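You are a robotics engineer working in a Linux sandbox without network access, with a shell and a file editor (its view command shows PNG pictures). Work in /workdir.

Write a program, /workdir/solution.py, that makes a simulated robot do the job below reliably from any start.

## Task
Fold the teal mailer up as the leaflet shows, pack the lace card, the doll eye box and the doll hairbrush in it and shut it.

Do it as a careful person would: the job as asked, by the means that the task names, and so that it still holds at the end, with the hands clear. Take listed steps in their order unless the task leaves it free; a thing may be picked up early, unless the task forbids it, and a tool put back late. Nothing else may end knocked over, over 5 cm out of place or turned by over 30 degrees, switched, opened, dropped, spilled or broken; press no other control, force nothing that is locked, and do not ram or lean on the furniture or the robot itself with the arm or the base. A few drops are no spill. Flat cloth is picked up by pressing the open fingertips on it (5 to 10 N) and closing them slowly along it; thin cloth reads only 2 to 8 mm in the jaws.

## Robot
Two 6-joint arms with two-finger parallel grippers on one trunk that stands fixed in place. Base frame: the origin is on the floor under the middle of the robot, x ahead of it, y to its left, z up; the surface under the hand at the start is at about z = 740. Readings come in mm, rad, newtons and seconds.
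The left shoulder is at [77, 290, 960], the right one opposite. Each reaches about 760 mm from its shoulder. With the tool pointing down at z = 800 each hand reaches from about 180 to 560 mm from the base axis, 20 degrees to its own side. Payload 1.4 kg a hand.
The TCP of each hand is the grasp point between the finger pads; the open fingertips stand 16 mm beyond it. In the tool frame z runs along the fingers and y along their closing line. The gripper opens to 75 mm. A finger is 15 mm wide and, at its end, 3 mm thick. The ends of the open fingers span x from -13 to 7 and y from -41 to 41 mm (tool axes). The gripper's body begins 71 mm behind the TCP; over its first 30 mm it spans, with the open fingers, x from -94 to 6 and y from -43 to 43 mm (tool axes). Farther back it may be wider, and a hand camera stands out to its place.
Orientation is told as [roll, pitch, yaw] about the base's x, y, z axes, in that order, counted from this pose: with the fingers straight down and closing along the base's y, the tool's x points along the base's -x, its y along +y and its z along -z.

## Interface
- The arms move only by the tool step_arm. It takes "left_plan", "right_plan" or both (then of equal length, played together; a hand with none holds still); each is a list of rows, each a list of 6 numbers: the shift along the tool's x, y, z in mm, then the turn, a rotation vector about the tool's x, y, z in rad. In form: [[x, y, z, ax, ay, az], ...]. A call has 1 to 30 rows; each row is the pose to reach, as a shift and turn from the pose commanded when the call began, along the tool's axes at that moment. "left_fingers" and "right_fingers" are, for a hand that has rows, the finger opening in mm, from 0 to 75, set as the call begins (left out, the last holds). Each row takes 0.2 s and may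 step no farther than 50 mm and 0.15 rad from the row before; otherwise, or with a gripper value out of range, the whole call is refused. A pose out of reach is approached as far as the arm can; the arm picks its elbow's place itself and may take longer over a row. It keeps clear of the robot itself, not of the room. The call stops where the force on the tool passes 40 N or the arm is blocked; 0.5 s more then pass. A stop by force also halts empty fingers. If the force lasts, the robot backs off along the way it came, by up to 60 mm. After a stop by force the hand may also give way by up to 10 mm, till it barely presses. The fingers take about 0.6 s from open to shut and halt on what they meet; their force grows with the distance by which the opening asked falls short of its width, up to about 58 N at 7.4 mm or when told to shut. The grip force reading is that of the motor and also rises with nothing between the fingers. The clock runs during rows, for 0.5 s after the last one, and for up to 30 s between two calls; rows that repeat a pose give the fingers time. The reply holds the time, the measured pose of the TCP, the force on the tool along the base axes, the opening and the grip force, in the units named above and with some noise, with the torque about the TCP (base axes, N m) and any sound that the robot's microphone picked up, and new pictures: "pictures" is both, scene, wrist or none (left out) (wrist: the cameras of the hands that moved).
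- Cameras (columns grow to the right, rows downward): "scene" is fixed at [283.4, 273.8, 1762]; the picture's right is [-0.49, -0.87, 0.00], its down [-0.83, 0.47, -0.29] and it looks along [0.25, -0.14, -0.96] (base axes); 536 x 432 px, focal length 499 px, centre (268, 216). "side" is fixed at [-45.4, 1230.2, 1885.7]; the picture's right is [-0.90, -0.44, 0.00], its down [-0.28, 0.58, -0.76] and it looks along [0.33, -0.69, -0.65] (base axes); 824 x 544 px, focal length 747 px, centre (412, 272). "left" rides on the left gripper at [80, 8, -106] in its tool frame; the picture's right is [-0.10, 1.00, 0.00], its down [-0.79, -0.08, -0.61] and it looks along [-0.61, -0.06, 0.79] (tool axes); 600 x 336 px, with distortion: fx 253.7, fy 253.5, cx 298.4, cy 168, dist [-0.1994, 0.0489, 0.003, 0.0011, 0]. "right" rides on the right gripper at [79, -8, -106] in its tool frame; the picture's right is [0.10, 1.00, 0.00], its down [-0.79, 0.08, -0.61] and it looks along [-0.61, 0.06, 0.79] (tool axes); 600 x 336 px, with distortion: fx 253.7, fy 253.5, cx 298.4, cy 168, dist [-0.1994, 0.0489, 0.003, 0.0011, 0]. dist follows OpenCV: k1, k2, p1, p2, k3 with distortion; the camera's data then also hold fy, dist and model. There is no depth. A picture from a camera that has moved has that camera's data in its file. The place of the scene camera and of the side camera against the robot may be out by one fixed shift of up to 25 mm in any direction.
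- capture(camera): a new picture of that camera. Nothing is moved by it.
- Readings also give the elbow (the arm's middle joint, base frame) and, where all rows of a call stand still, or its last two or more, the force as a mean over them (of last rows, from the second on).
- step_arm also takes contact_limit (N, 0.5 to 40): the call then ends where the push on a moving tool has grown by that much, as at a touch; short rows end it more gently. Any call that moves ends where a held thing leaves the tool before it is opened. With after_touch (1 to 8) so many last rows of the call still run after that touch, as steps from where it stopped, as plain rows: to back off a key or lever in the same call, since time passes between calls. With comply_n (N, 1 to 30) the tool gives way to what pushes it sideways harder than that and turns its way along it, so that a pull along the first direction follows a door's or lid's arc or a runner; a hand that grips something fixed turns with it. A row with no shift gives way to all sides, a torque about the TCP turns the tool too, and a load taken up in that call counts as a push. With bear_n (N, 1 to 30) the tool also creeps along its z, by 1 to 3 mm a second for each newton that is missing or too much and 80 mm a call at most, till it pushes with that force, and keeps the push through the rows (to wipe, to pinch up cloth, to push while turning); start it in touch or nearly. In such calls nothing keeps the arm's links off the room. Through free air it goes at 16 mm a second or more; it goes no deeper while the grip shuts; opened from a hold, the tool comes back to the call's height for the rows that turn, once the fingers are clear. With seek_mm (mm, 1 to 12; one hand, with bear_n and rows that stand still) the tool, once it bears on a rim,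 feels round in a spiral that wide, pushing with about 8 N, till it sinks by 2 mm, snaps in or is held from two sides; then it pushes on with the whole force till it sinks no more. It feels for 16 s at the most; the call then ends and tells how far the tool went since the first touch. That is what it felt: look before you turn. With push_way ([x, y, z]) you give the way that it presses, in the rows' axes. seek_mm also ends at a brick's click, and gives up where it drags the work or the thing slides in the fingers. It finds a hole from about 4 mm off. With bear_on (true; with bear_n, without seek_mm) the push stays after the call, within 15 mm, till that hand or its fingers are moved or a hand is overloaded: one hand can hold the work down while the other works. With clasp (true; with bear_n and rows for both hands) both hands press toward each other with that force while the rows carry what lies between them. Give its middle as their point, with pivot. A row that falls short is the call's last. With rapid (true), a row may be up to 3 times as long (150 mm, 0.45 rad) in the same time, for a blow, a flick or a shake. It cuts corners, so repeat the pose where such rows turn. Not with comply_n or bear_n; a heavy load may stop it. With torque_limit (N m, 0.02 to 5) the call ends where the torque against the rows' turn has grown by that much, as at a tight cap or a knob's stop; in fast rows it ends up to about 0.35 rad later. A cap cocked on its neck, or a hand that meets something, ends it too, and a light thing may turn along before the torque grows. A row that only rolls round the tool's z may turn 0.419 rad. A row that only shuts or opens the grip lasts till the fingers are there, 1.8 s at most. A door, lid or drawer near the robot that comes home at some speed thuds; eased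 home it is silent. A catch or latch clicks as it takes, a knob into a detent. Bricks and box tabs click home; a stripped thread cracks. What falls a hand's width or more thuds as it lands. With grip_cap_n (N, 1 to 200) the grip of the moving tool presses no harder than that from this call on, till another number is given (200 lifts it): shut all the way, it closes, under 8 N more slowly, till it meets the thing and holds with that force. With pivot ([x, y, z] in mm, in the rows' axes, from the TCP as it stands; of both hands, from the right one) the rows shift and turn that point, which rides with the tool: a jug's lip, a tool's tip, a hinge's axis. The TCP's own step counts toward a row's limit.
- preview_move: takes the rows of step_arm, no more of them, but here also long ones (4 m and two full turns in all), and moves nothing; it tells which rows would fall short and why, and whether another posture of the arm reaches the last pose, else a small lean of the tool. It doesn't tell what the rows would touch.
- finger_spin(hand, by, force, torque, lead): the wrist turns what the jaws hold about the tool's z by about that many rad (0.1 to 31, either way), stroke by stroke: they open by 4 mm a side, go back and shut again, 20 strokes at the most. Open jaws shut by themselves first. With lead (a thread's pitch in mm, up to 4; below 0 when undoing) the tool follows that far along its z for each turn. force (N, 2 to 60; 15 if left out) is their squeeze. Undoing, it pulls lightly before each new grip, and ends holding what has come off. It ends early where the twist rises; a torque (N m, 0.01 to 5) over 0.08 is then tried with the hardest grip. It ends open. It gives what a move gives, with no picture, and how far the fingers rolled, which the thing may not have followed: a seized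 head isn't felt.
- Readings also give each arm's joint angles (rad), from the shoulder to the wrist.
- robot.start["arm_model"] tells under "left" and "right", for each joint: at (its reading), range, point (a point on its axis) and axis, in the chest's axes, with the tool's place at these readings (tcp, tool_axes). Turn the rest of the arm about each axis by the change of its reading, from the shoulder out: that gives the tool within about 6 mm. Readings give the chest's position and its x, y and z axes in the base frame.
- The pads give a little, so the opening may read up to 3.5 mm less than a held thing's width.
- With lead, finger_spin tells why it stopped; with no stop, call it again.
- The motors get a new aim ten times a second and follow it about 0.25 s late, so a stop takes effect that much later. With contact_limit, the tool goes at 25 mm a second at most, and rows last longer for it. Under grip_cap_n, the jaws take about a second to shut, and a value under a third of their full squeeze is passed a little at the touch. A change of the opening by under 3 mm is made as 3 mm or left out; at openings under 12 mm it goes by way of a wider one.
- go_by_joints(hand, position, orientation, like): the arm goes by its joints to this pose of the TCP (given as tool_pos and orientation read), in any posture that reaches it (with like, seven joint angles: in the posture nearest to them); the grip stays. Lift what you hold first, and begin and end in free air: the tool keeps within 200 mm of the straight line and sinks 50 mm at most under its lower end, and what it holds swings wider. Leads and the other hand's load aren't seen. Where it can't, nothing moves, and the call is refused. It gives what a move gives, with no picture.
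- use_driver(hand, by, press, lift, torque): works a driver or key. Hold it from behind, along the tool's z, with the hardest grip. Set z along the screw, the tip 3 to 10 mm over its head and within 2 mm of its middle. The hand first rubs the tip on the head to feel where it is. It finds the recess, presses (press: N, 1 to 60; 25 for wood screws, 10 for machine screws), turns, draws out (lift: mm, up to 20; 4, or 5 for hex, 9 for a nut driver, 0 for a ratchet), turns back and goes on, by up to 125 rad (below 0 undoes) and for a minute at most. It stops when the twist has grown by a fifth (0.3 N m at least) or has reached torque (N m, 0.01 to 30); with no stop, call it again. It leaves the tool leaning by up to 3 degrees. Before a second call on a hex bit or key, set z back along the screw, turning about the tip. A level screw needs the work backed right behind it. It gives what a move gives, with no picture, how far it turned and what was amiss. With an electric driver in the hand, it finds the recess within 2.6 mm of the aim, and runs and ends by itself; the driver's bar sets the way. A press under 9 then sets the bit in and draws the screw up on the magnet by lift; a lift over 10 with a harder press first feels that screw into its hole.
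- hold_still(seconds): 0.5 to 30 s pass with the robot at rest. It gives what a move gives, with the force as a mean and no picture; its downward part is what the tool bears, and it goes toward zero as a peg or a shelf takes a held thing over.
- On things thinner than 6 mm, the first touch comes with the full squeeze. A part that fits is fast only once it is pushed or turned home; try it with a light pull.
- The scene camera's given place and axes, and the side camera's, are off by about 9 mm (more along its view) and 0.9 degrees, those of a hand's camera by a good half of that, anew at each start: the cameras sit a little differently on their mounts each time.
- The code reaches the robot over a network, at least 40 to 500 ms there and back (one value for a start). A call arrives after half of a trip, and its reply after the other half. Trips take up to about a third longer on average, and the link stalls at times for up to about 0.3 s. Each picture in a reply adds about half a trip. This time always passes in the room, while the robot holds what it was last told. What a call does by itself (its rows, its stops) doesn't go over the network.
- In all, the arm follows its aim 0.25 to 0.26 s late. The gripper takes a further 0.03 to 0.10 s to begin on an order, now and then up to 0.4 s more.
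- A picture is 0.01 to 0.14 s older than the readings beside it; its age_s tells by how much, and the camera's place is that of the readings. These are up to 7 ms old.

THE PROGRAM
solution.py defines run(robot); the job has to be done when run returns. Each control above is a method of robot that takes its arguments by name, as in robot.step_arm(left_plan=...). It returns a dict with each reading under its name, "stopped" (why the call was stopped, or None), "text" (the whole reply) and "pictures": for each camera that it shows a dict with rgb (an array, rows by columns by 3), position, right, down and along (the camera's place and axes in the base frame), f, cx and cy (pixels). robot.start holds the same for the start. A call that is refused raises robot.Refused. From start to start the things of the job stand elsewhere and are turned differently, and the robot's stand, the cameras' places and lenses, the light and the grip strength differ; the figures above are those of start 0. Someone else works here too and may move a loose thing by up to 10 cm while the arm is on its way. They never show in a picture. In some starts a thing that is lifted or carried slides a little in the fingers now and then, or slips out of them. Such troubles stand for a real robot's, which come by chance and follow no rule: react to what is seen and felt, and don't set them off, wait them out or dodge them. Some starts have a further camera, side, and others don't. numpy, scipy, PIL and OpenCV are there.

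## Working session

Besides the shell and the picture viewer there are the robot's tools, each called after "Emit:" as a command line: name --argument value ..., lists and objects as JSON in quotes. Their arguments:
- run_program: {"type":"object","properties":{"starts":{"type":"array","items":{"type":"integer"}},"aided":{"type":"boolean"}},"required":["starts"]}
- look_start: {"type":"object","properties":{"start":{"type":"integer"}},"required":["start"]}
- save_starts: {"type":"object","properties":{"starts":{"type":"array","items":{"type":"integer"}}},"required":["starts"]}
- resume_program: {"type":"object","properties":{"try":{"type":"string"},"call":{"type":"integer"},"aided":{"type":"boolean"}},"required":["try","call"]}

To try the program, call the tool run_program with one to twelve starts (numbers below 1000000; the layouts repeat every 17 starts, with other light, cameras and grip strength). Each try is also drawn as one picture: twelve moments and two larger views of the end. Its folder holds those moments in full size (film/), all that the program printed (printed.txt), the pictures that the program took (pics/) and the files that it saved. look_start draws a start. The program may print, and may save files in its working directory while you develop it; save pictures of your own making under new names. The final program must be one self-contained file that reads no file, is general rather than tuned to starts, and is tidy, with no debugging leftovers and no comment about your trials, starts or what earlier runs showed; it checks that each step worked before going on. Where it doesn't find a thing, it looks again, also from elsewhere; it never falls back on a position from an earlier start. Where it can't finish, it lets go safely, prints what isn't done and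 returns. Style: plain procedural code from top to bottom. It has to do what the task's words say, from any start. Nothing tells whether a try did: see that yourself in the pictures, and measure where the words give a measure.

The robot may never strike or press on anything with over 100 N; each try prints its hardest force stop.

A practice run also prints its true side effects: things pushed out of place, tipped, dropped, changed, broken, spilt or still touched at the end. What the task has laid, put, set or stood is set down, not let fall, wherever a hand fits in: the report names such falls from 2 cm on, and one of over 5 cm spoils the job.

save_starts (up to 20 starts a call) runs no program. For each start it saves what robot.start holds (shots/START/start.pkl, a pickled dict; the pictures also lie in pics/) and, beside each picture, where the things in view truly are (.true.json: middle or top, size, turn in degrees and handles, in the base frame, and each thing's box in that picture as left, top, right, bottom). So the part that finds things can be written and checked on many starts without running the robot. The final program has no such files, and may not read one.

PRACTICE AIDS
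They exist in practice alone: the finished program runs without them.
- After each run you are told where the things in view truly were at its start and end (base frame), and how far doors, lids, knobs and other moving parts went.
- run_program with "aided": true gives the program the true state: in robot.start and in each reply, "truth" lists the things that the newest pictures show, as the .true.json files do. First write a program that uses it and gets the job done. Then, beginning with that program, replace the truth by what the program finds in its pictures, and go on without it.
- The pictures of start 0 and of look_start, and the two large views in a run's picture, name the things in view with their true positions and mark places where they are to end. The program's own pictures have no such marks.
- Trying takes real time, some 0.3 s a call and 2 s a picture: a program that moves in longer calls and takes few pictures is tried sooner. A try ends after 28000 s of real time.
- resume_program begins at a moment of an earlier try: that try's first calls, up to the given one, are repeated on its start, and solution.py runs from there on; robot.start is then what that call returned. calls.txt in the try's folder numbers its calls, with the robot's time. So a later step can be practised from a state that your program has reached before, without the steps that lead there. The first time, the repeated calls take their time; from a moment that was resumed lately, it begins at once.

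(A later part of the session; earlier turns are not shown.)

```bash
cd /workdir && cat src/h_walls.py src/j_things.py
```

```text
# ---------------------------------------------------------------- the front and back walls

def slide_blank(goal, within):
    """Slides the mailer, with its side walls still down, till it is within so many mm of a place."""
    for _ in range(7):
        miss = S.mailer.place - goal
        if np.hypot(*miss[:2]) < within and abs(miss[2]) < within / 200:
            return
        clear_way(goal)
        drag(goal)
        look()
    raise Trouble("the blank would not slide to its place")


def flat_place():
    return vec(min(379, S.station[0] - 57), 113, 0)


WALLS_PLACE = vec(389, 116, 0)
# The flaps that are creased first, so that a finger gets under them: hand, point of the edge, lean, camera, tilt, span.
CREASES = {"right inner": ("right", (0, -248.2), 20, 180, 48, 70), "front": ("left", (-133.8, 50), 0, 90, 42, 70),
           "left inner": ("left", (0, 248.2), 0, 180, 55, 70), "left wing": ("left", (205, 149.9), 35, 180, 60, 64)}


def crease(name):
    hand, point, lean, camera, tilt, span = CREASES[name]
    slide_blank(flat_place(), 9)
    pinch_up(hand, name, point, aimed(0, lean, camera), tilt, span)


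def lift_back_wall():
    R = aimed(-75, 60, 180)
    travel("left", tip_at(R, spot(178, 165, 30)), 0)
    follow("left", [tip_at(R, spot(178, 160, 6))], step=8)
    follow("left", [tip_at(R, spot(180, 125, 5)), tip_at(R, spot(182, 98, 5))], step=6, push=way(0, -1))
    angles = (2, 4, 7, 10, 14, 18, 23, 28, 34, 40, 47, 54, 61, 68, 75, 82, 89, 96, 103)
    sweep("left", "back", (182, 96, 5), lambda a: R, angles, [(0, -1, np.interp(a, (0, 20, 100), (1.5, 2.5, 1.5))) for a in angles], (2, 2, 4))
    follow("left", [tip_at(R, apply(panel_at("back", a), (182, 98, 5))) for a in range(96, 30, -8)], step=12)
    S.mailer.angles["back"] = 45


def bend_back_wall():
    def attitude_at(angle):
        return aimed(-72, np.interp(angle, (30, 45, 90, 110, 130, 150), (68, 72, 76, 76, 68, 56)), 180)

    def pose_at(angle, point):
        return tip_at(attitude_at(angle), apply(panel_at("back", angle), point))

    point = (146, 72, -6)
    follow("left", [pose_at(30, (165, 95, -5)), pose_at(32, point)], step=8)
    angles = range(40, 113, 8)
    sweep("left", "back", point, attitude_at, angles, [(0, 0, min((a - 40) / 20, 1.6)) for a in angles], (1, 2, 4))
    sweep("left", "back", point, attitude_at, [114], (-2.5, 0, 1.8), (0.5, 1, 4))
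    held = S.arms["right"].goal
    follow("right", [held, raised(held, way(-10, -25, 12)), raised(held, way(-30, -200, 30))], step=25)
    stand_by("right")
    sweep("left", "back", point, attitude_at, [122, 129, 135, 140, 144],
          [(-2.5, 0, 2), (-2.5, 0, 2.5), (-2.5, 0, 3), (-3, 0, 5), (-4, 0, 7)], (0.5, 1, 2))
    for f in (11, 13, 15): bear("left", way(-0.05 * f, 0, -f))
    S.arms["left"].extra = np.zeros(3)
    sweep("left", "back", point, attitude_at, [138, 128, 116, 104, 92], [(-2.5, 0, 3), (-2, 0, 1.3), (-1.5, 0, 1), (-1, 0, 0.5), (0, 0, 0)], (0.5, 0.5, 0.5))
    follow("left", [pose_at(65, point), raised(pose_at(65, point), way(10, 100, 0))], step=15)
    S.mailer.angles["back"] = 80


def fold_back_wall():
    slide_blank(flat_place(), 9)
    press_down("right", aimed(30, 37, 275), spot(-20, 57, CARD), force=13)
    lift_back_wall()
    bend_back_wall()


def fold_front_wall():
    def attitude_at(angle):
        return slanted(np.interp(angle, (45, 90, 148), (0, 20, 36)), -np.interp(angle, (45, 90, 148), (18, 30, 40)), 270)

    slide_blank(WALLS_PLACE, 7)
    press_down("right", aimed(70, 28, 272), spot(33, 42, CARD), force=13)
    rub_up("left", "front", (-133.8, 60), attitude_at, 88)
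    S.arms["left"].extra = np.zeros(3)
    point = (-119, 60, -4)
    sweep("left", "front", point, attitude_at, [95, 105, 115, 125, 132, 138, 143, 148, 150], np.outer([2.5] * 4 + [3.5, 5, 8, 11, 14], UP), (1, 1, 2))
    follow("left", [tip_at(attitude_at(a), apply(panel_at("front", a), point)) for a in range(135, 64, -10)], step=10)
    follow("left", [tip_at(attitude_at(65), spot(-100, 65, 95))], step=15)
    S.mailer.angles["front"] = 80
    lift_off("right")


# ---------------------------------------------------------------- moving the things

# Where each thing can be gripped: how far along it, the fingers' turn against it (degrees), its width there, and the cost.
GRIPS = {"lace card": [(0, 0, 44, 0)], "doll eye box": [(0, 0, 40, 0), (0, 90, 52, 2)], "doll hairbrush": [(-12, 0, 13, 0), (-28, 0, 13, 2)]}
PACKING_PLACE = vec(385, 72, 0)
SLOTS = {"lace card": (5, 44), "doll eye box": (0, -45), "doll hairbrush": (4, -1)}


def make_grasps(name):
    """Ways to grip a thing, the best first, with the hand's pose in the thing's frame. Those of cost 0 fit in the mailer."""
    grasps = []
    for (along, twist, width, cost), flip, skew, pitch, roll in product(
            GRIPS[name], (0, 180), (0, 15, -15, 30, -30, 42, -42, 54, -54), (29, 22, 36, 40, 44, 10, 0, -12), (0, 9, -9, 17, -17)):
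        span = width / np.cos(np.radians(skew)) + 22 * np.tan(np.radians(abs(skew)))
        if span > 67 or span * np.sin(np.radians(abs(roll))) > 11 or (abs(skew) > 15 and along == -12):
            continue
        ahead = turn([0, 0, np.radians(twist + flip + skew)])[:, 0]
        R, opening = turn(np.radians(roll) * ahead) @ attitude(leaning(ahead, pitch), -ahead), min(span + 26, 75)
        grasps.append(SimpleNamespace(
            hold=resting(R, vec(along, 0, 1.5) + pitch / 9 * ahead, opening), opening=opening, width=width, span=span, pitch=pitch,
            turn=twist + flip + skew, cost=cost + abs(skew) / 10 + abs(roll) / 5 + max(abs(pitch - 29) - 7, 0) / 7))
    return sorted(grasps, key=lambda grasp: (grasp.cost, abs(grasp.pitch - 29)))


def above(pose, height=45):
    """A pose over another; far out, it is drawn a little toward the arm's base."""
    inward = (S.arms["right"].points[0] - pose[:3, 3]) * (1, 1, 0)
    return raised(pose, height * (UP + np.interp(np.linalg.norm(inward), (380, 480), (0, 0.25)) * unit(inward)))


def is_free(pose, opening, room, elbow=38):
    """Whether the right hand has room in a pose and over it, with its elbow bent by so many degrees or more."""
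    wrist = apply(pose, [-44, 0, -166]) - S.arms["right"].points[0]
    q = posture("right", pose) if np.hypot(*wrist[:2]) < 590 else None
    if q is None or room(q, opening) < 4:
        return False
    high, miss = motor_angles("right", above(pose), q)
    return miss < 1 and room(high, 75) > 4 and min(q[ELBOW], high[ELBOW]) > np.radians(elbow)


def choose_grasp(name, place):
    room, grasps = surroundings("right", name), make_grasps(name)
    for elbow in (32, 24):
        for grasp in grasps:
            if is_free(on_table(*place) @ grasp.hold, grasp.opening, room, elbow):
                return grasp
    raise Trouble(f"there is no way to grip the {name}")


def spare_room(middles, goal):
    """How far balls on the table are from the mailer, on its way to a goal, and from where its right flap is taken up."""
    stops = [SimpleNamespace(place=place, angles=S.mailer.angles) for place in np.linspace(S.mailer.place, goal, 5)]
    gaps = [panel_gaps(vec(list(panel_poses(stop).values())), middles - 6 * UP, THING_BALL).min(0) for stop in stops]
    if S.mailer.angles["right outer"] < 45:
        gaps.append(box_gaps((vec(-68, -300, 0), vec(62, -240, 20), 0), apply(inverse(on_table(*goal)), middles), THING_BALL))
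    return np.min(gaps, 0)


def choose_spot(name, grasp, goal):
    """A place on the table where a thing is out of the way and easy to grip again."""
    base, ranked, room = S.arms["right"].points[0], [], surroundings("right", name)
    others = np.vstack([thing_balls(n, place) for n, place in S.things.items() if n != name] + [1e4 * UP])
    for x in np.arange(S.station[0] - 195, 641, 12):
        rows = vec(list(product([x], np.arange(S.station[1] - 200, -20, 12), np.radians([0, 17, -17, 35, -35, 60, -60, 90, -90]))))
        places = np.c_[rows[:, :2], np.arctan2(rows[:, 1] - base[1], x - base[0]) + rows[:, 2] - np.radians(grasp.turn)]
        middles, reach = np.vstack([thing_balls(name, place) for place in places]), np.hypot(x - base[0], rows[:, 1] - base[1])
        gaps = [cdist(middles, others).min(1) - 30, middles[:, 0] - S.station[0] + 228, spare_room(middles, goal) - 5]
        gaps = np.min(gaps + [box_gaps(box, middles, THING_BALL) for box in S.obstacles], 0).reshape(len(rows), -1).min(1)
        merits = np.minimum(gaps, 18) + np.minimum(gaps, 70) / 10 - abs(reach - 430) / 30 - 4 * abs(rows[:, 2]) - 9 * (rows[:, 1] < S.station[1])
        ranked += [(merit, place) for merit, place, gap in zip(merits, places, gaps) if gap > 7]
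    ranked, distinct = [place for _, place in sorted(ranked, key=lambda row: -row[0])], np.zeros((0, 3))
    for place in ranked:
        if not (abs(distinct - place) < (20, 20, 0.35)).all(1).any():
            distinct = np.vstack([distinct, place])
    for places, laters in ((distinct, [later for later in make_grasps(name) if later.cost == 0]), (ranked, [grasp])):
        for place in places:
            if is_free(on_table(*place) @ grasp.hold, grasp.span + 14, room):
                if any(is_free(on_table(*place) @ later.hold, later.opening + 6, room) for later in laters):
                    return place
    raise Trouble(f"there is no room to put the {name} aside")


def approach(name):
    """Brings the open right hand over a thing, looking until that stays where it is. Gives the grasp."""
    grasp = None
    for _ in range(5):
        if name not in S.things:
            find_things([name])
        planned = S.things[name]
        grasp = choose_grasp(name, planned)
        travel("right", above(on_table(*planned) @ grasp.hold), 75)
        view = take_view("right")
        fit, place = locate_thing(view, name, planned, 25)
        if fit < SURE:
            fit, place = locate_thing(view, name, planned, 120)
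        if fit < SURE:
            del S.things[name]
            continue
        if name != "doll hairbrush":
            place[2] = planned[2] + wrap(place[2] - planned[2], np.pi)
        S.things[name] = place
        near = np.hypot(*(place - planned)[:2]) < 14 and abs(wrap(place[2] - planned[2])) < 0.25
        if near and is_free(on_table(*place) @ grasp.hold, grasp.opening, surroundings("right", name), 22):
            return grasp
    raise Trouble(f"the {name} was not found again from close by")


def pick_up(name, grasp):
    pose, arm = on_table(*S.things[name]) @ grasp.hold, S.arms["right"]
    follow("right", [above(pose, 22)], step=10, fingers=grasp.opening)
    settle("right", 1.5)
    follow("right", [above(pose, 10), pose], step=5, push=[0 * UP, -1.5 * UP])
    if fingertip("right")[2] > apply(pose, TIP)[2] + 6:
        raise Trouble(f"the fingers came down on the {name}")
    follow("right", [pose], fingers=0, push=-1.5 * UP, rest=8, grip_cap_n=14)
    if not grasp.width - 7 < S.reply["right_grip_width"] < grasp.span + 7:
        raise Trouble(f"the fingers did not close on the {name}")
    S.taken = (name, S.things[name], pose)
    arm.load = apply(inverse(pose), thing_balls(name, S.things.pop(name)))
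    follow("right", [pose, above(pose, 12), above(pose)], step=9)


def put_down(pose, top):
    """Lowers what the right hand holds from a pose on top to one below, lets go of it and rises again."""
    width, rise = S.reply["right_grip_width"], unit(top[:3, 3] - pose[:3, 3])
    follow("right", [raised(pose, 14 * rise)], step=12)
    settle("right", 1.5)
    follow("right", [pose], step=4, push=-UP)
    S.arms["right"].load = np.zeros((0, 3))
    follow("right", [pose], fingers=width + 13, rest=3, grip_cap_n=200)
    follow("right", [raised(pose, 22 * rise), top], step=10)


def put_on_table(name, place, pose):
    travel("right", above(pose))
    put_down(pose, above(pose))
    S.things[name] = place


def put_aside(name, grasp, goal):
    place = choose_spot(name, grasp, goal)
    pick_up(name, grasp)
    put_on_table(name, place, on_table(*place) @ grasp.hold)


def put_in(name, grasp):
    """Sets a thing in its slot, with the hand leaning clear of the lid and of the nearer side wall."""
    travel("left", PARKED["left"])
    pick_up(name, grasp)
    u, v = SLOTS[name]
    tilt = np.radians([v / 11, grasp.pitch - 29, 0])
    slot = frame(turn(tilt), (u, v, CARD + abs(tilt[:2]) @ SIZES[name][::-1] / 2))
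    pose = on_table(*S.mailer.place) @ slot @ on_table(0, 0, -np.radians(grasp.turn), 0) @ grasp.hold
    travel("right", raised(pose, 98 * UP))
    make_sure("right")
    put_down(pose, raised(pose, 98 * UP))


def clear_way(goal):
    """Puts aside the things that lie where the blank is to be slid and worked on."""
    for _ in range(9):
        in_way = [name for name, place in S.things.items() if spare_room(thing_balls(name, place), goal).min() < 9]
        if not in_way:
            return
        name = min(in_way, key=lambda n: S.things[n][0])
        try:
            put_aside(name, approach(name), goal)
        except Trouble as trouble:
            back_off(trouble)
        find_things(LOOKS, look())
    raise Trouble("the things could not be put aside")


def is_packed(name, views):
    """Whether the pictures show something other than teal card in a thing's slot."""
    points = vec([spot(*(SLOTS[name] + vec(u, v)), CARD + 10) for u in range(-20, 21, 10) for v in (-6, 0, 6)])
    covered = [False]
    for view in views:
        pixels = project(view.picture, view.camera, points)
        clear = (ray_hits(panel_poses(S.mailer), view.camera[:3, 3], points).min(1) > 1) & (sample(view.free, pixels) > 0.9)
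        covered += list(sample(view.tint, pixels)[clear] < 0.22)
    return np.mean(covered) > 0.45


def pack(name):
    for _ in range(8):
        try:
            slide_box(PACKING_PLACE)
            grasp = approach(name)
            if grasp.cost == 0:
                put_in(name, grasp)
            else:
                put_aside(name, grasp, S.mailer.place)
        except Trouble as trouble:
            back_off(trouble)
        views = look()
        if name not in S.things and is_packed(name, views):
            return S.packed.append(name)
        find_things([name], views)
    raise Trouble(f"the {name} is not packed")
```

```bash
cd /workdir && cat src/k_lid.py src/e_start.py dev/harness.py
```

```text
# ---------------------------------------------------------------- the lid

LID_PLACE = vec(395, 85, np.radians(-6))


def wall_grip(hand, clear=False):
    """The pose of a hand astride its own side wall, or clear above it; once the wing is folded it keeps to the front."""
    pitch, u, low, high = (44, -26, 58, 165) if S.mailer.angles[f"{hand} wing"] > 45 else (32, -4, 42, 102)
    return tip_at(slanted(pitch, 0, 180), spot(u, 94.5 * SIDES[hand], high if clear else low))


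def hold_side(hand, goal):
    """Takes hold of the hand's own side wall, slides the mailer to a place by it and presses it down."""
    travel(hand, wall_grip(hand, clear=True), 40)
    make_sure(hand)
    follow(hand, [wall_grip(hand)], step=10)
    settle(hand)
    follow(hand, [wall_grip(hand)], fingers=0, rest=6, grip_cap_n=40)
    if not 5 < S.reply[hand + "_grip_width"] < 13:
        raise Trouble(f"the {hand} fingers did not close on the side wall")
    poses = []
    for S.mailer.place in np.linspace(S.mailer.place, goal, 6)[1:]:
        poses.append(wall_grip(hand))
    follow(hand, poses, step=8)
    settle(hand)
    follow(hand, [wall_grip(hand)], push=-5 * UP)


def leave_side(hand):
    follow(hand, [wall_grip(hand)])
    follow(hand, [wall_grip(hand)], fingers=40, rest=2, grip_cap_n=200)
    follow(hand, [wall_grip(hand, clear=True)], step=10)


def slide_box(goal):
    if np.hypot(*(S.mailer.place - goal)[:2]) > 12 or abs(S.mailer.place[2] - goal[2]) > 0.08:
        hand = "right" if S.mailer.place[1] < 130 and S.mailer.angles["right outer"] > 80 else "left"
        hold_side(hand, goal)
        leave_side(hand)
        look()


def hold_for_lid(hand):
    """Holds the mailer by a side wall where both hands reach its lid, and checks that with the free hand's camera."""
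    hold_side(hand, LID_PLACE)
    look(hands=[other(hand)])


def tuck_grip(angle, opening=CARD, back=0.0):
    """The pose of the right hand with its outer pad on the tuck, or so far back from there; it turns along up to 75 degrees."""
    pointing = vec(-0.707, 0.707, 0)
    R = panel_at("tuck", min(angle, 75))[:3, :3] @ attitude(pointing, vec(-1, 0, 0))
    inward = panel_at("tuck", min(angle, 75))[:3, 2]
    return tip_at(R, apply(panel_at("tuck", angle), (294, -42, 0)) + inward * opening / 2 - back * R[:, 2], vec(3.5, 0, 16))


def bend_tuck():
    """Takes the tuck by its right corner and turns it forward; then one pad alone pushes it farther."""
    hold_for_lid("left")
    start = S.mailer.angles["tuck"]
    travel("right", tuck_grip(start, back=70), 36)
    follow("right", [tuck_grip(start)], step=10)
    settle("right")
    follow("right", [tuck_grip(start)], fingers=0, rest=5)
    for angle in np.linspace(start, 75, 10)[1:]:
        guide("right", [tuck_grip(angle)], np.eye(3), way(1.2, 0), (2, 1, 1))
    for angle in np.linspace(75, 120, 8)[1:]:
        opening = 0.8 * (angle - 68)
        guide("right", [tuck_grip(angle, opening)], np.eye(3), way(1.2, 0, -3.8), (1.5, 1, 2), fingers=opening)
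    follow("right", [tuck_grip(angle, opening) for angle in (105, 92, 80)] + [raised(tuck_grip(72, opening), 8 * UP)], step=8)
    follow("right", [raised(tuck_grip(72, opening, 70), 10 * UP)], step=12)
    S.mailer.angles["tuck"] = 62
    stand_by("right")
    leave_side("left")


def wing_pose(side, angle):
    """The pose and opening of a hand with its front fingertip on a wing's back and the other behind the lid."""
    s = SIDES[side]
    point = apply(panel_at(f"{side} wing", angle), (192, 135 * s, -1.7))
    pointing = leaning(bearing(-s * np.interp(angle, (45, 130), (76, 90))), 55 if side == "left" else 82)
    R = attitude(pointing, np.cross(way(-1, 0), pointing))
    backward = R[:, 1] * np.sign(R[:, 1] @ way(1, 0))
    opening = np.clip((spot(62, 0, 0) - point) @ way(1, 0) + np.interp(angle, (0, 60, 90, 130, 165), (110, 50, 25, 8, 0)), 0, 75)
    return tip_at(R, point + backward * (opening / 2 + 1.7)), opening


def fold_wing(side):
    hold_for_lid(other(side))
    name, start = f"{side} wing", S.mailer.angles[f"{side} wing"]
    travel(side, raised(wing_pose(side, start - 25)[0], way(5, 40 * SIDES[side], 10)), 75)
    follow(side, [wing_pose(side, start - 20)[0], wing_pose(side, start - 6)[0]], step=8)
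    for angle in np.r_[np.arange(start, 121, 10), 128, 136, 143, 150, 156, 161, 165]:
        pose, opening = wing_pose(side, angle)
        push = np.interp(angle, (0, 100, 140), (1.3, 2, 0))
        guide(side, [pose], panel_at(name, angle)[:3, :3], (0, 0, push), (1, 1, 2), fingers=opening)
    for angle in (150, 130, 110, 90, 70):
        pose, opening = wing_pose(side, angle)
        follow(side, [pose], step=10, fingers=opening, rest=0)
    follow(side, [raised(pose, way(0, 45 * SIDES[side], 10))], step=12)
    S.mailer.angles[name] = 88
    stand_by(side)
    leave_side(other(side))


def corner_pose(lid, tuck, gap=0.0, lever=36):
    """The right hand's pose and opening with one fingertip on the lid's back and the other on the tuck, or so far off it."""
    poses, back = panel_poses(refolded({"lid": lid, "tuck": tuck})), vec(219, -40, 0)
    across = apply(inverse(poses["lid"]) @ poses["tuck"], (253 + lever, -40, 0)) - back
    tilt, opening = turn([0, np.arctan2(across[0], across[2]), 0]), min(np.linalg.norm(across) + gap, 75)
    R = tilt @ attitude(vec(-np.interp(lid, (0, 60), (0.27, 0.53)), 1, 0), vec(0, -1, 0))
    return poses["lid"] @ tip_at(R, back + tilt @ vec(5.5, 0, opening / 2)), opening


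def lead_corner(lid, tuck, down, forward, gap=0.0, lever=36):
    """One step of the right hand, pushing down along the lid and forward on it with so many N."""
    pose, opening = corner_pose(lid, tuck, gap, lever)
    guide("right", [pose], panel_at("lid", lid)[:3, :3], (-down, 0, forward), (1.5, 1.5, 3), fingers=opening)


def tuck_in():
    """Pinches the tuck against the lid and swings both down till the tuck is behind the front wall.

    The finger behind the lid leans on it first, and the hand turns about that, so that the lid cannot give way to the other finger.
    Meanwhile the left hand bears on a side wall's top.
    """
    if S.mailer.angles["lid"] < 8:
        slide_box(LID_PLACE)
    lid, tuck = S.mailer.angles["lid"], S.mailer.angles["tuck"]
    press_down("left", aimed(-90, 30, 180), spot(-15, 93.5, WALL + 4))
    first, opening = corner_pose(lid - 9, tuck, 14)
    travel("right", raised(first, way(0, -25, 30)), opening)
    follow("right", [first, corner_pose(lid - 2, tuck, 14)[0]], step=8)
    leaning_lid, pinched_lid = min(lid + 9, 51), min(lid + 22, 51)
    lead_corner((lid + leaning_lid) / 2, tuck, 0, 0.8, 14)
    lead_corner(leaning_lid, tuck, 0, 1.6, 7)
    for lid, tuck, down in np.linspace((leaning_lid, tuck, 1), (pinched_lid, 114, 3), 9):
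        lead_corner(lid, tuck, down, 1.8)
    for lid in np.linspace(pinched_lid, 67, 7)[1:]:
        lead_corner(lid, 114, 3, 2.2)
    for lid, tuck, lever, down in ((70, 106, 32, 2), (73, 90, 27, 0.5), (77, 68, 22, 0), (81, 38, 18, 0)):
        lead_corner(lid, tuck, down, 3, lever=lever)
    last = corner_pose(62, 38, lever=18)[0]
    follow("right", [last, raised(last, way(0, -25, 30))], step=8)
    S.mailer.angles.update(lid=74, tuck=100)
    lift_off("left")


def press_lid():
    def pose_at(lid, height=0):
        return resting(slanted(8, -24, 90), apply(panel_at("lid", lid), (236, 10, 0)) + height * UP)

    start = S.mailer.angles["lid"]
    travel("left", pose_at(start, 30), 0)
    make_sure("left")
    follow("left", [pose_at(start, 6)], step=8)
    guide("left", [pose_at(lid) for lid in np.linspace(start, 90, 5)], np.eye(3), -2 * UP, (1, 1, 3))
    bear("left", -7 * UP)
    S.mailer.angles.update(lid=90, tuck=88)
    lift_off("left", 50)


def shut_lid():
    """Tucks the lid in unless it is so already, and presses it home once the pictures show that."""
    def tucked():
        return S.mailer.angles["lid"] > 60 and S.mailer.angles["tuck"] > 85

    if not tucked():
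        tuck_in()
        look(["lid"])
    if tucked():
        press_lid()


# ---------------------------------------------------------------- getting ready

PARKED = {hand: frame(turn([0, 0, 0.5 * s]) @ DOWN, [230, 430 * s, 1020]) for hand, s in SIDES.items()}


def begin(robot):
    S.robot, S.reply, S.stand, S.clicks, S.caution = robot, robot.start, np.zeros(6), 0, 0
    S.arms = {hand: make_arm(robot.start, hand) for hand in HANDS}
    S.fixed_cameras, S.sightings, S.stays, S.obstacles, S.things, S.packed = {}, [], [], [], {}, []
    S.mailer = make_mailer(400, 150, 0)
    for hand in HANDS:
        here = read_pose(robot.start, hand)
        jump(hand, frame(here[:3, :3], [*here[:2, 3], max(here[2, 3], 1000)]))
        follow(hand, [PARKED[hand]], step=45)


def find_blank():
    """Finds the flat blank roughly: with the scene camera, or else with the left hand's."""
    for lookout in (None, (370, 330, 90, 0), (370, 180, 90, 0)):
        for view in views_from("left", [lookout]) if lookout else [take_view("scene")]:
            place, fit = search_mailer(view, np.radians(np.arange(-60, 61, 3)))
            if fit > 0.6:
                S.mailer.place = place
                S.stays.append(place)
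                return
    raise Trouble("the blank was not found")


def viewpoints(hand, count):
    """Varied poses of a hand from which its camera sees much of the blank, in a short order."""
    arm, room, random, chosen = S.arms[hand], surroundings(hand), np.random.default_rng(len(S.sightings)), []
    middle = spot(40, 0, 0)
    middle = middle + unit(arm.points[0] - middle) * (1, 1, 0) * np.clip(np.hypot(*(arm.points[0] - middle)[:2]) - 510, 0, 130)
    for _ in range(300 * count):
        place = middle + random.uniform((-130, -200, 70), (60, 200, 190))
        heading = np.arctan2(*(place - arm.points[0])[1::-1])
        R = turn([0, 0, heading + random.uniform(-1.6, 1.6)]) @ turn([*random.uniform(-0.6, 0.6, 2), 0]) @ DOWN
        pose = frame(R, place)
        eye, sight = apply(pose, [80, 0, -106]), R @ vec(-0.4, 0, 0.9)
        if sight[2] > -0.65 or np.linalg.norm(eye + sight * (TABLE - eye[2]) / sight[2] - middle) > 110 or place[0] > 560:
            continue
        q, miss = motor_angles(hand, pose, arm.q)
        if miss < 0.5 and min((q - arm.usable[:, 0]).min(), (arm.usable[:, 1] - q).min()) > 0.15 and room(q, 75) > 35:
            chosen.append((q[5], pose))
        if len(chosen) == count:
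            break
    return [pose for _, pose in sorted(chosen, key=lambda c: c[0])]


def learn_arm(hand, count):
    """Looks at the flat blank from many poses and calibrates the arm by it."""
    for number, pose in enumerate(viewpoints(hand, count)):
        travel(hand, pose, 75 * (number % 2))
        call("hold_still", seconds=0.5)
        known = sum(s.hand == hand for s in S.sightings)
        if add_sighting(take_view(hand), wide=known < 4) and known in (0, 1, 3):
            calibrate()
    travel(hand, PARKED[hand], 75)
    return calibrate()


def get_ready():
    """Calibrates both arms and the scene camera on the flat blank, then finds the furniture and the things."""
    for hand in HANDS:
        for _ in range(3):
            if sum(s.hand == hand for s in S.sightings) < 9:
                if not S.sightings or S.sightings[-1].hand == hand:
                    find_blank()
                learn_arm(hand, 12)
    view = take_view("scene")
    S.fixed_cameras["scene"] = view.camera = locate_camera(view, S.mailer, FIXED_SPREAD, (30, 20, 12, 6, 3, 3))[0]
    views = [view] + views_from("right", LOOKOUTS[:3])
    S.station, fit = locate_station(views)
    if fit < 0.3:
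        raise Trouble("the other work on the table was not made out")
    S.obstacles = [(vec(low) + (*S.station, TABLE), vec(high) + (*S.station, TABLE), skin) for low, high, skin in FURNITURE]
    find_things(LOOKS, views)


# ---- development harness (not part of the final program)
import pickle, os, time, json, copy, traceback
np.set_printoptions(precision=1, suppress=True, linewidth=200)
import builtins; QUIET=[True]; _out=open('out.txt','w')
def print(*a,**k):
    builtins.print(*a,**k,file=_out,flush=True)
    if not QUIET[0]: builtins.print(*a,**k)
LOG=[]; NCALL=[0]; TRUTH={}; VIEWS=[]; DEBUG=set(); STOP=[None]
I=lambda x:' '.join(f'{v:.0f}' for v in x)
def tname(k): return k.replace(' wall top',' top').replace(' wall','').replace('lid wing','wing').replace('tuck flap','tuck')
short=lambda k:''.join(w[0].upper() for w in k.split()[:-1])+k.split()[-1]
_call=call
def call(name,**a):
    r=_call(name,**a); NCALL[0]+=1
    for t in r.get('truth',[]): TRUTH[tname(t['name'].replace('teal mailer ',''))]=dict(t,n=NCALL[0])
    if r.get('stopped') and 'left the tool' not in r['stopped']: print('STOPPED',NCALL[0],r['stopped'])
    for l in r['text'].split('\n'):
        if 'out of reach' in l: print('  REACH',NCALL[0],l[:6],l[55:160])
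        if any(w in l.lower() for w in('sound','click','thud','heard')): print('  SOUND',NCALL[0],l)
    LOG.append(dict(n=NCALL[0],name=name,r={k:v for k,v in r.items() if k!='pictures'},true={h:true_pose(h) for h in HANDS},q={h:S.arms[h].q.copy() for h in HANDS},aim={h:S.arms[h].aim.copy() for h in HANDS},goal={h:getattr(S.arms[h],'goal',None) for h in HANDS}))
    return r
_take=take_view
def take_view(name):
    v=_take(name); v.n=NCALL[0]; v.truth={k:t for k,t in TRUTH.items() if t['n']==NCALL[0]}
    w=copy.copy(v); del w.teal,w.bright,w.tint,w.free; w.mailer=copy.deepcopy(S.mailer); w.hands={h:true_pose(h) for h in HANDS}; w.qs={h:S.arms[h].q.copy() for h in HANDS}; w.openings={h:S.reply[h+'_grip_width'] for h in HANDS}; VIEWS.append(w); return v
def checkpoint():
    call('hold_still',seconds=0.5)
    pickle.dump({k:v for k,v in vars(S).items() if k!='robot'},open(f'ck_{NCALL[0]}.pkl','wb')); return NCALL[0]
def restore(robot):
    import glob
    for f in sorted(glob.glob('/workdir/runs/*/ck_[0-9]*.pkl'),reverse=True):
        if os.path.basename(f)!='ck_%d.pkl'%RESUME[1] or os.path.basename(os.path.dirname(f))!=RESUME[0]: continue
        vars(S).update(pickle.load(open(f,'rb'))); S.robot=robot; NCALL[0]=RESUME[1]
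        for a in S.arms.values(): a.lost=getattr(a,'lost',True)
        S.caution=getattr(S,'caution',0)
        if abs(robot.start['time_s']-S.reply['time_s'])>.3: print('TIME MISMATCH',robot.start['time_s'],S.reply['time_s'])
        return
    raise SystemExit('no checkpoint')
def dump(): pickle.dump(dict(log=LOG,views=VIEWS,S={k:v for k,v in vars(S).items() if k!='robot'}),open('log.pkl','wb'))
def note(label,cams=('scene',),only=None):
    n0=NCALL[0]; [take_view(c) for c in cams]
    m=TRUTH.get('teal mailer',{}); A={k:t['now'] for k,t in TRUTH.items() if 'now' in t and t['n']>n0 and k in FOLDS}
    print(f"  {label} [{NCALL[0]}] {I(m.get('centre',[]))} y{m.get('yaw',0)+90:.0f} t{m.get('tilt')}",' '.join(f"{short(k)}={a:.0f}" for k,a in sorted(A.items()) if abs(a)>1.5 and (not only or any(o in k for o in only))))
def here(h): return apply(inverse(on_table(*S.mailer.place)),fingertip(h))
def rep(h,s,c=('side',),only=None): note(f'{s} push {I(S.arms[h].push)}|tip {I(here(h))}|lag {I(apply(S.arms[h].goal,TIP)-fingertip(h))}|w{S.reply[h+"_grip_width"]:.0f}',c,only)
SHARE=[]; _read=read_mailer
def read_mailer(*a,**k): r=_read(*a,**k); SHARE.append(r); return r
_look=look; LAST={}; LAGS={}
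def look(changed=(),hands=HANDS):
    n0=NCALL[0]; SHARE.clear(); who=traceback.extract_stack(limit=2)[0].name
    try: views=_look(changed,hands)
    finally:
        m=TRUTH.get('teal mailer'); A=S.mailer.angles; p=S.mailer.place
        T={k:t['now'] for k,t in TRUTH.items() if 'now' in t and t['n']>n0 and k in FOLDS}
        off=f" off {I(p[:2]-m['centre'][:2])} {np.degrees(p[2])-90-m['yaw']:.0f}"+(f" TILT{m['tilt']}" if m.get('tilt') else '') if m and m['n']>n0 else ''
        show=[k for k in FOLDS if k in changed or abs(A[k]-T.get(k,A[k]))>5 or abs(A[k]-LAST.get(k,0))>6]; LAST.update(A)
        print(f"{who[:9]} t{S.reply['time_s']:.0f} ({I(p[:2])} {np.degrees(p[2]):.0f}){off} s"+','.join('%.0f'%(100*s) for s in SHARE),' '.join(f"{short(k)}={A[k]:.0f}"+(f"/{T[k]:.0f}" if k in T else '') for k in show),*[f'{k[:6]}~{v:.0f}' for k,v in LAGS.items()],end=' '); LAGS.clear()
    print('ck',checkpoint() if len(hands)==2 else '-')
    if STOP[0] and STOP[0](): raise SystemExit
    return views
_sure=make_sure
def make_sure(hand):
    view=take_view(hand); f,e=rim_counts([view],[view.camera],S.mailer,PANELS,6)
    if f.sum()<.75*e.sum(): print('  sure',NCALL[0],f.sum(),e.sum())
    if f.sum()<0.45*e.sum()-10: raise Trouble("the mailer is not where it was")
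_locate=locate_thing; FITS=[]
def locate_thing(view,name,middle,reach):
    f,p=_locate(view,name,middle,reach); t=TRUTH.get(name); FITS.append(f"{name[-4:]}:{view.name[0]}{100*f:.0f}"+(f"({I(p[:2]-t['centre'][:2])} {wrap(np.degrees(p[2])-t['yaw'],360 if 'brush' in name else 180):.0f})" if t else '')); return f,p
def flush(label):
    print(' ',label,*FITS); FITS.clear()
_find=find_things
def find_things(*a,**k):
    try: _find(*a,**k)
    finally: flush('find')
_pick=pick_up
def pick_up(name,grasp):
    try: _pick(name,grasp)
    finally: flush(f"pick[{NCALL[0]}] c{grasp.cost:.1f} p{grasp.pitch} t{grasp.turn} w{S.reply['right_grip_width']:.0f}")
_back=back_off
def back_off(trouble):
    print('  at',NCALL[0],[f.name for f in traceback.extract_tb(trouble.__traceback__)][1:],end=' '); _back(trouble)
_ready=get_ready
def get_ready():
    _ready(); print('ready',len(S.sightings),'station',I(S.station),'ck',checkpoint())
_run=run; RESUME=None
def run(robot):
    t=time.time()
    try:
        if RESUME: restore(robot); main()
        else: _run(robot)
    except SystemExit: pass
    except Trouble as e: print('TROUBLE',e)
    except Exception: print(traceback.format_exc()); builtins.print('CRASH')
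    finally: dump(); QUIET[0]=False; print('real',round(time.time()-t),'cpu',round(time.process_time()),'sim',S.reply['time_s'])
def main(): do_job()
_guide=guide; WATCH=dict(every=0,cams=('scene',),only=None,n=0)
def guide(hand,poses,axes,pushes,most,step=8,fingers=None,slack=24):
    c=len(poses)
    for pose,R,push in zip(poses,np.broadcast_to(axes,(c,3,3)),np.broadcast_to(pushes,(c,3))):
        try: _guide(hand,[pose],R,push,most,step,fingers,slack); WATCH['n']+=1
        finally: who=[f.name for f in traceback.extract_stack() if f.name not in('sweep','guide','lead_side')][-1]; LAGS[who]=max(LAGS.get(who,0),np.linalg.norm(apply(pose,TIP)-fingertip(hand)))
        if WATCH['every'] and (WATCH['n']-1)%WATCH['every']==0: rep(hand,hand[0],WATCH['cams'],WATCH['only'])
def end_of(side,label,cams=('scene','side')):
    n0=NCALL[0]
    for c in cams:
        take_view(c)
        if all(TRUTH.get(f'{side} {k}',{}).get('n',0)>n0 for k in('outer','top','inner')): break
    A={k:TRUTH[k]['now'] for k in FOLDS if k in TRUTH and TRUTH[k]['n']>n0 and 'now' in TRUTH[k]}; g=lambda k:A.get(f'{side} {k}',np.nan)
    o,t,i=np.radians([g('outer'),g('top'),g('inner')]); v=73*np.cos(o)+7*np.cos(o+t)+70.2*np.cos(o+t+i); z=73*np.sin(o)+7*np.sin(o+t)+70.2*np.sin(o+t+i)
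    print(f"  {label} [{NCALL[0]}] o{g('outer'):.0f} t{g('top'):.0f} i{g('inner'):.0f} end {v+7:.1f} {z-2.8:.1f} | tip {I(here(side))} w{S.reply[side+'_grip_width']:.1f} g{S.reply[side+'_grip_force']:.0f} F{I(S.reply[side+'_contact_force'])} clicks {S.clicks}")
```

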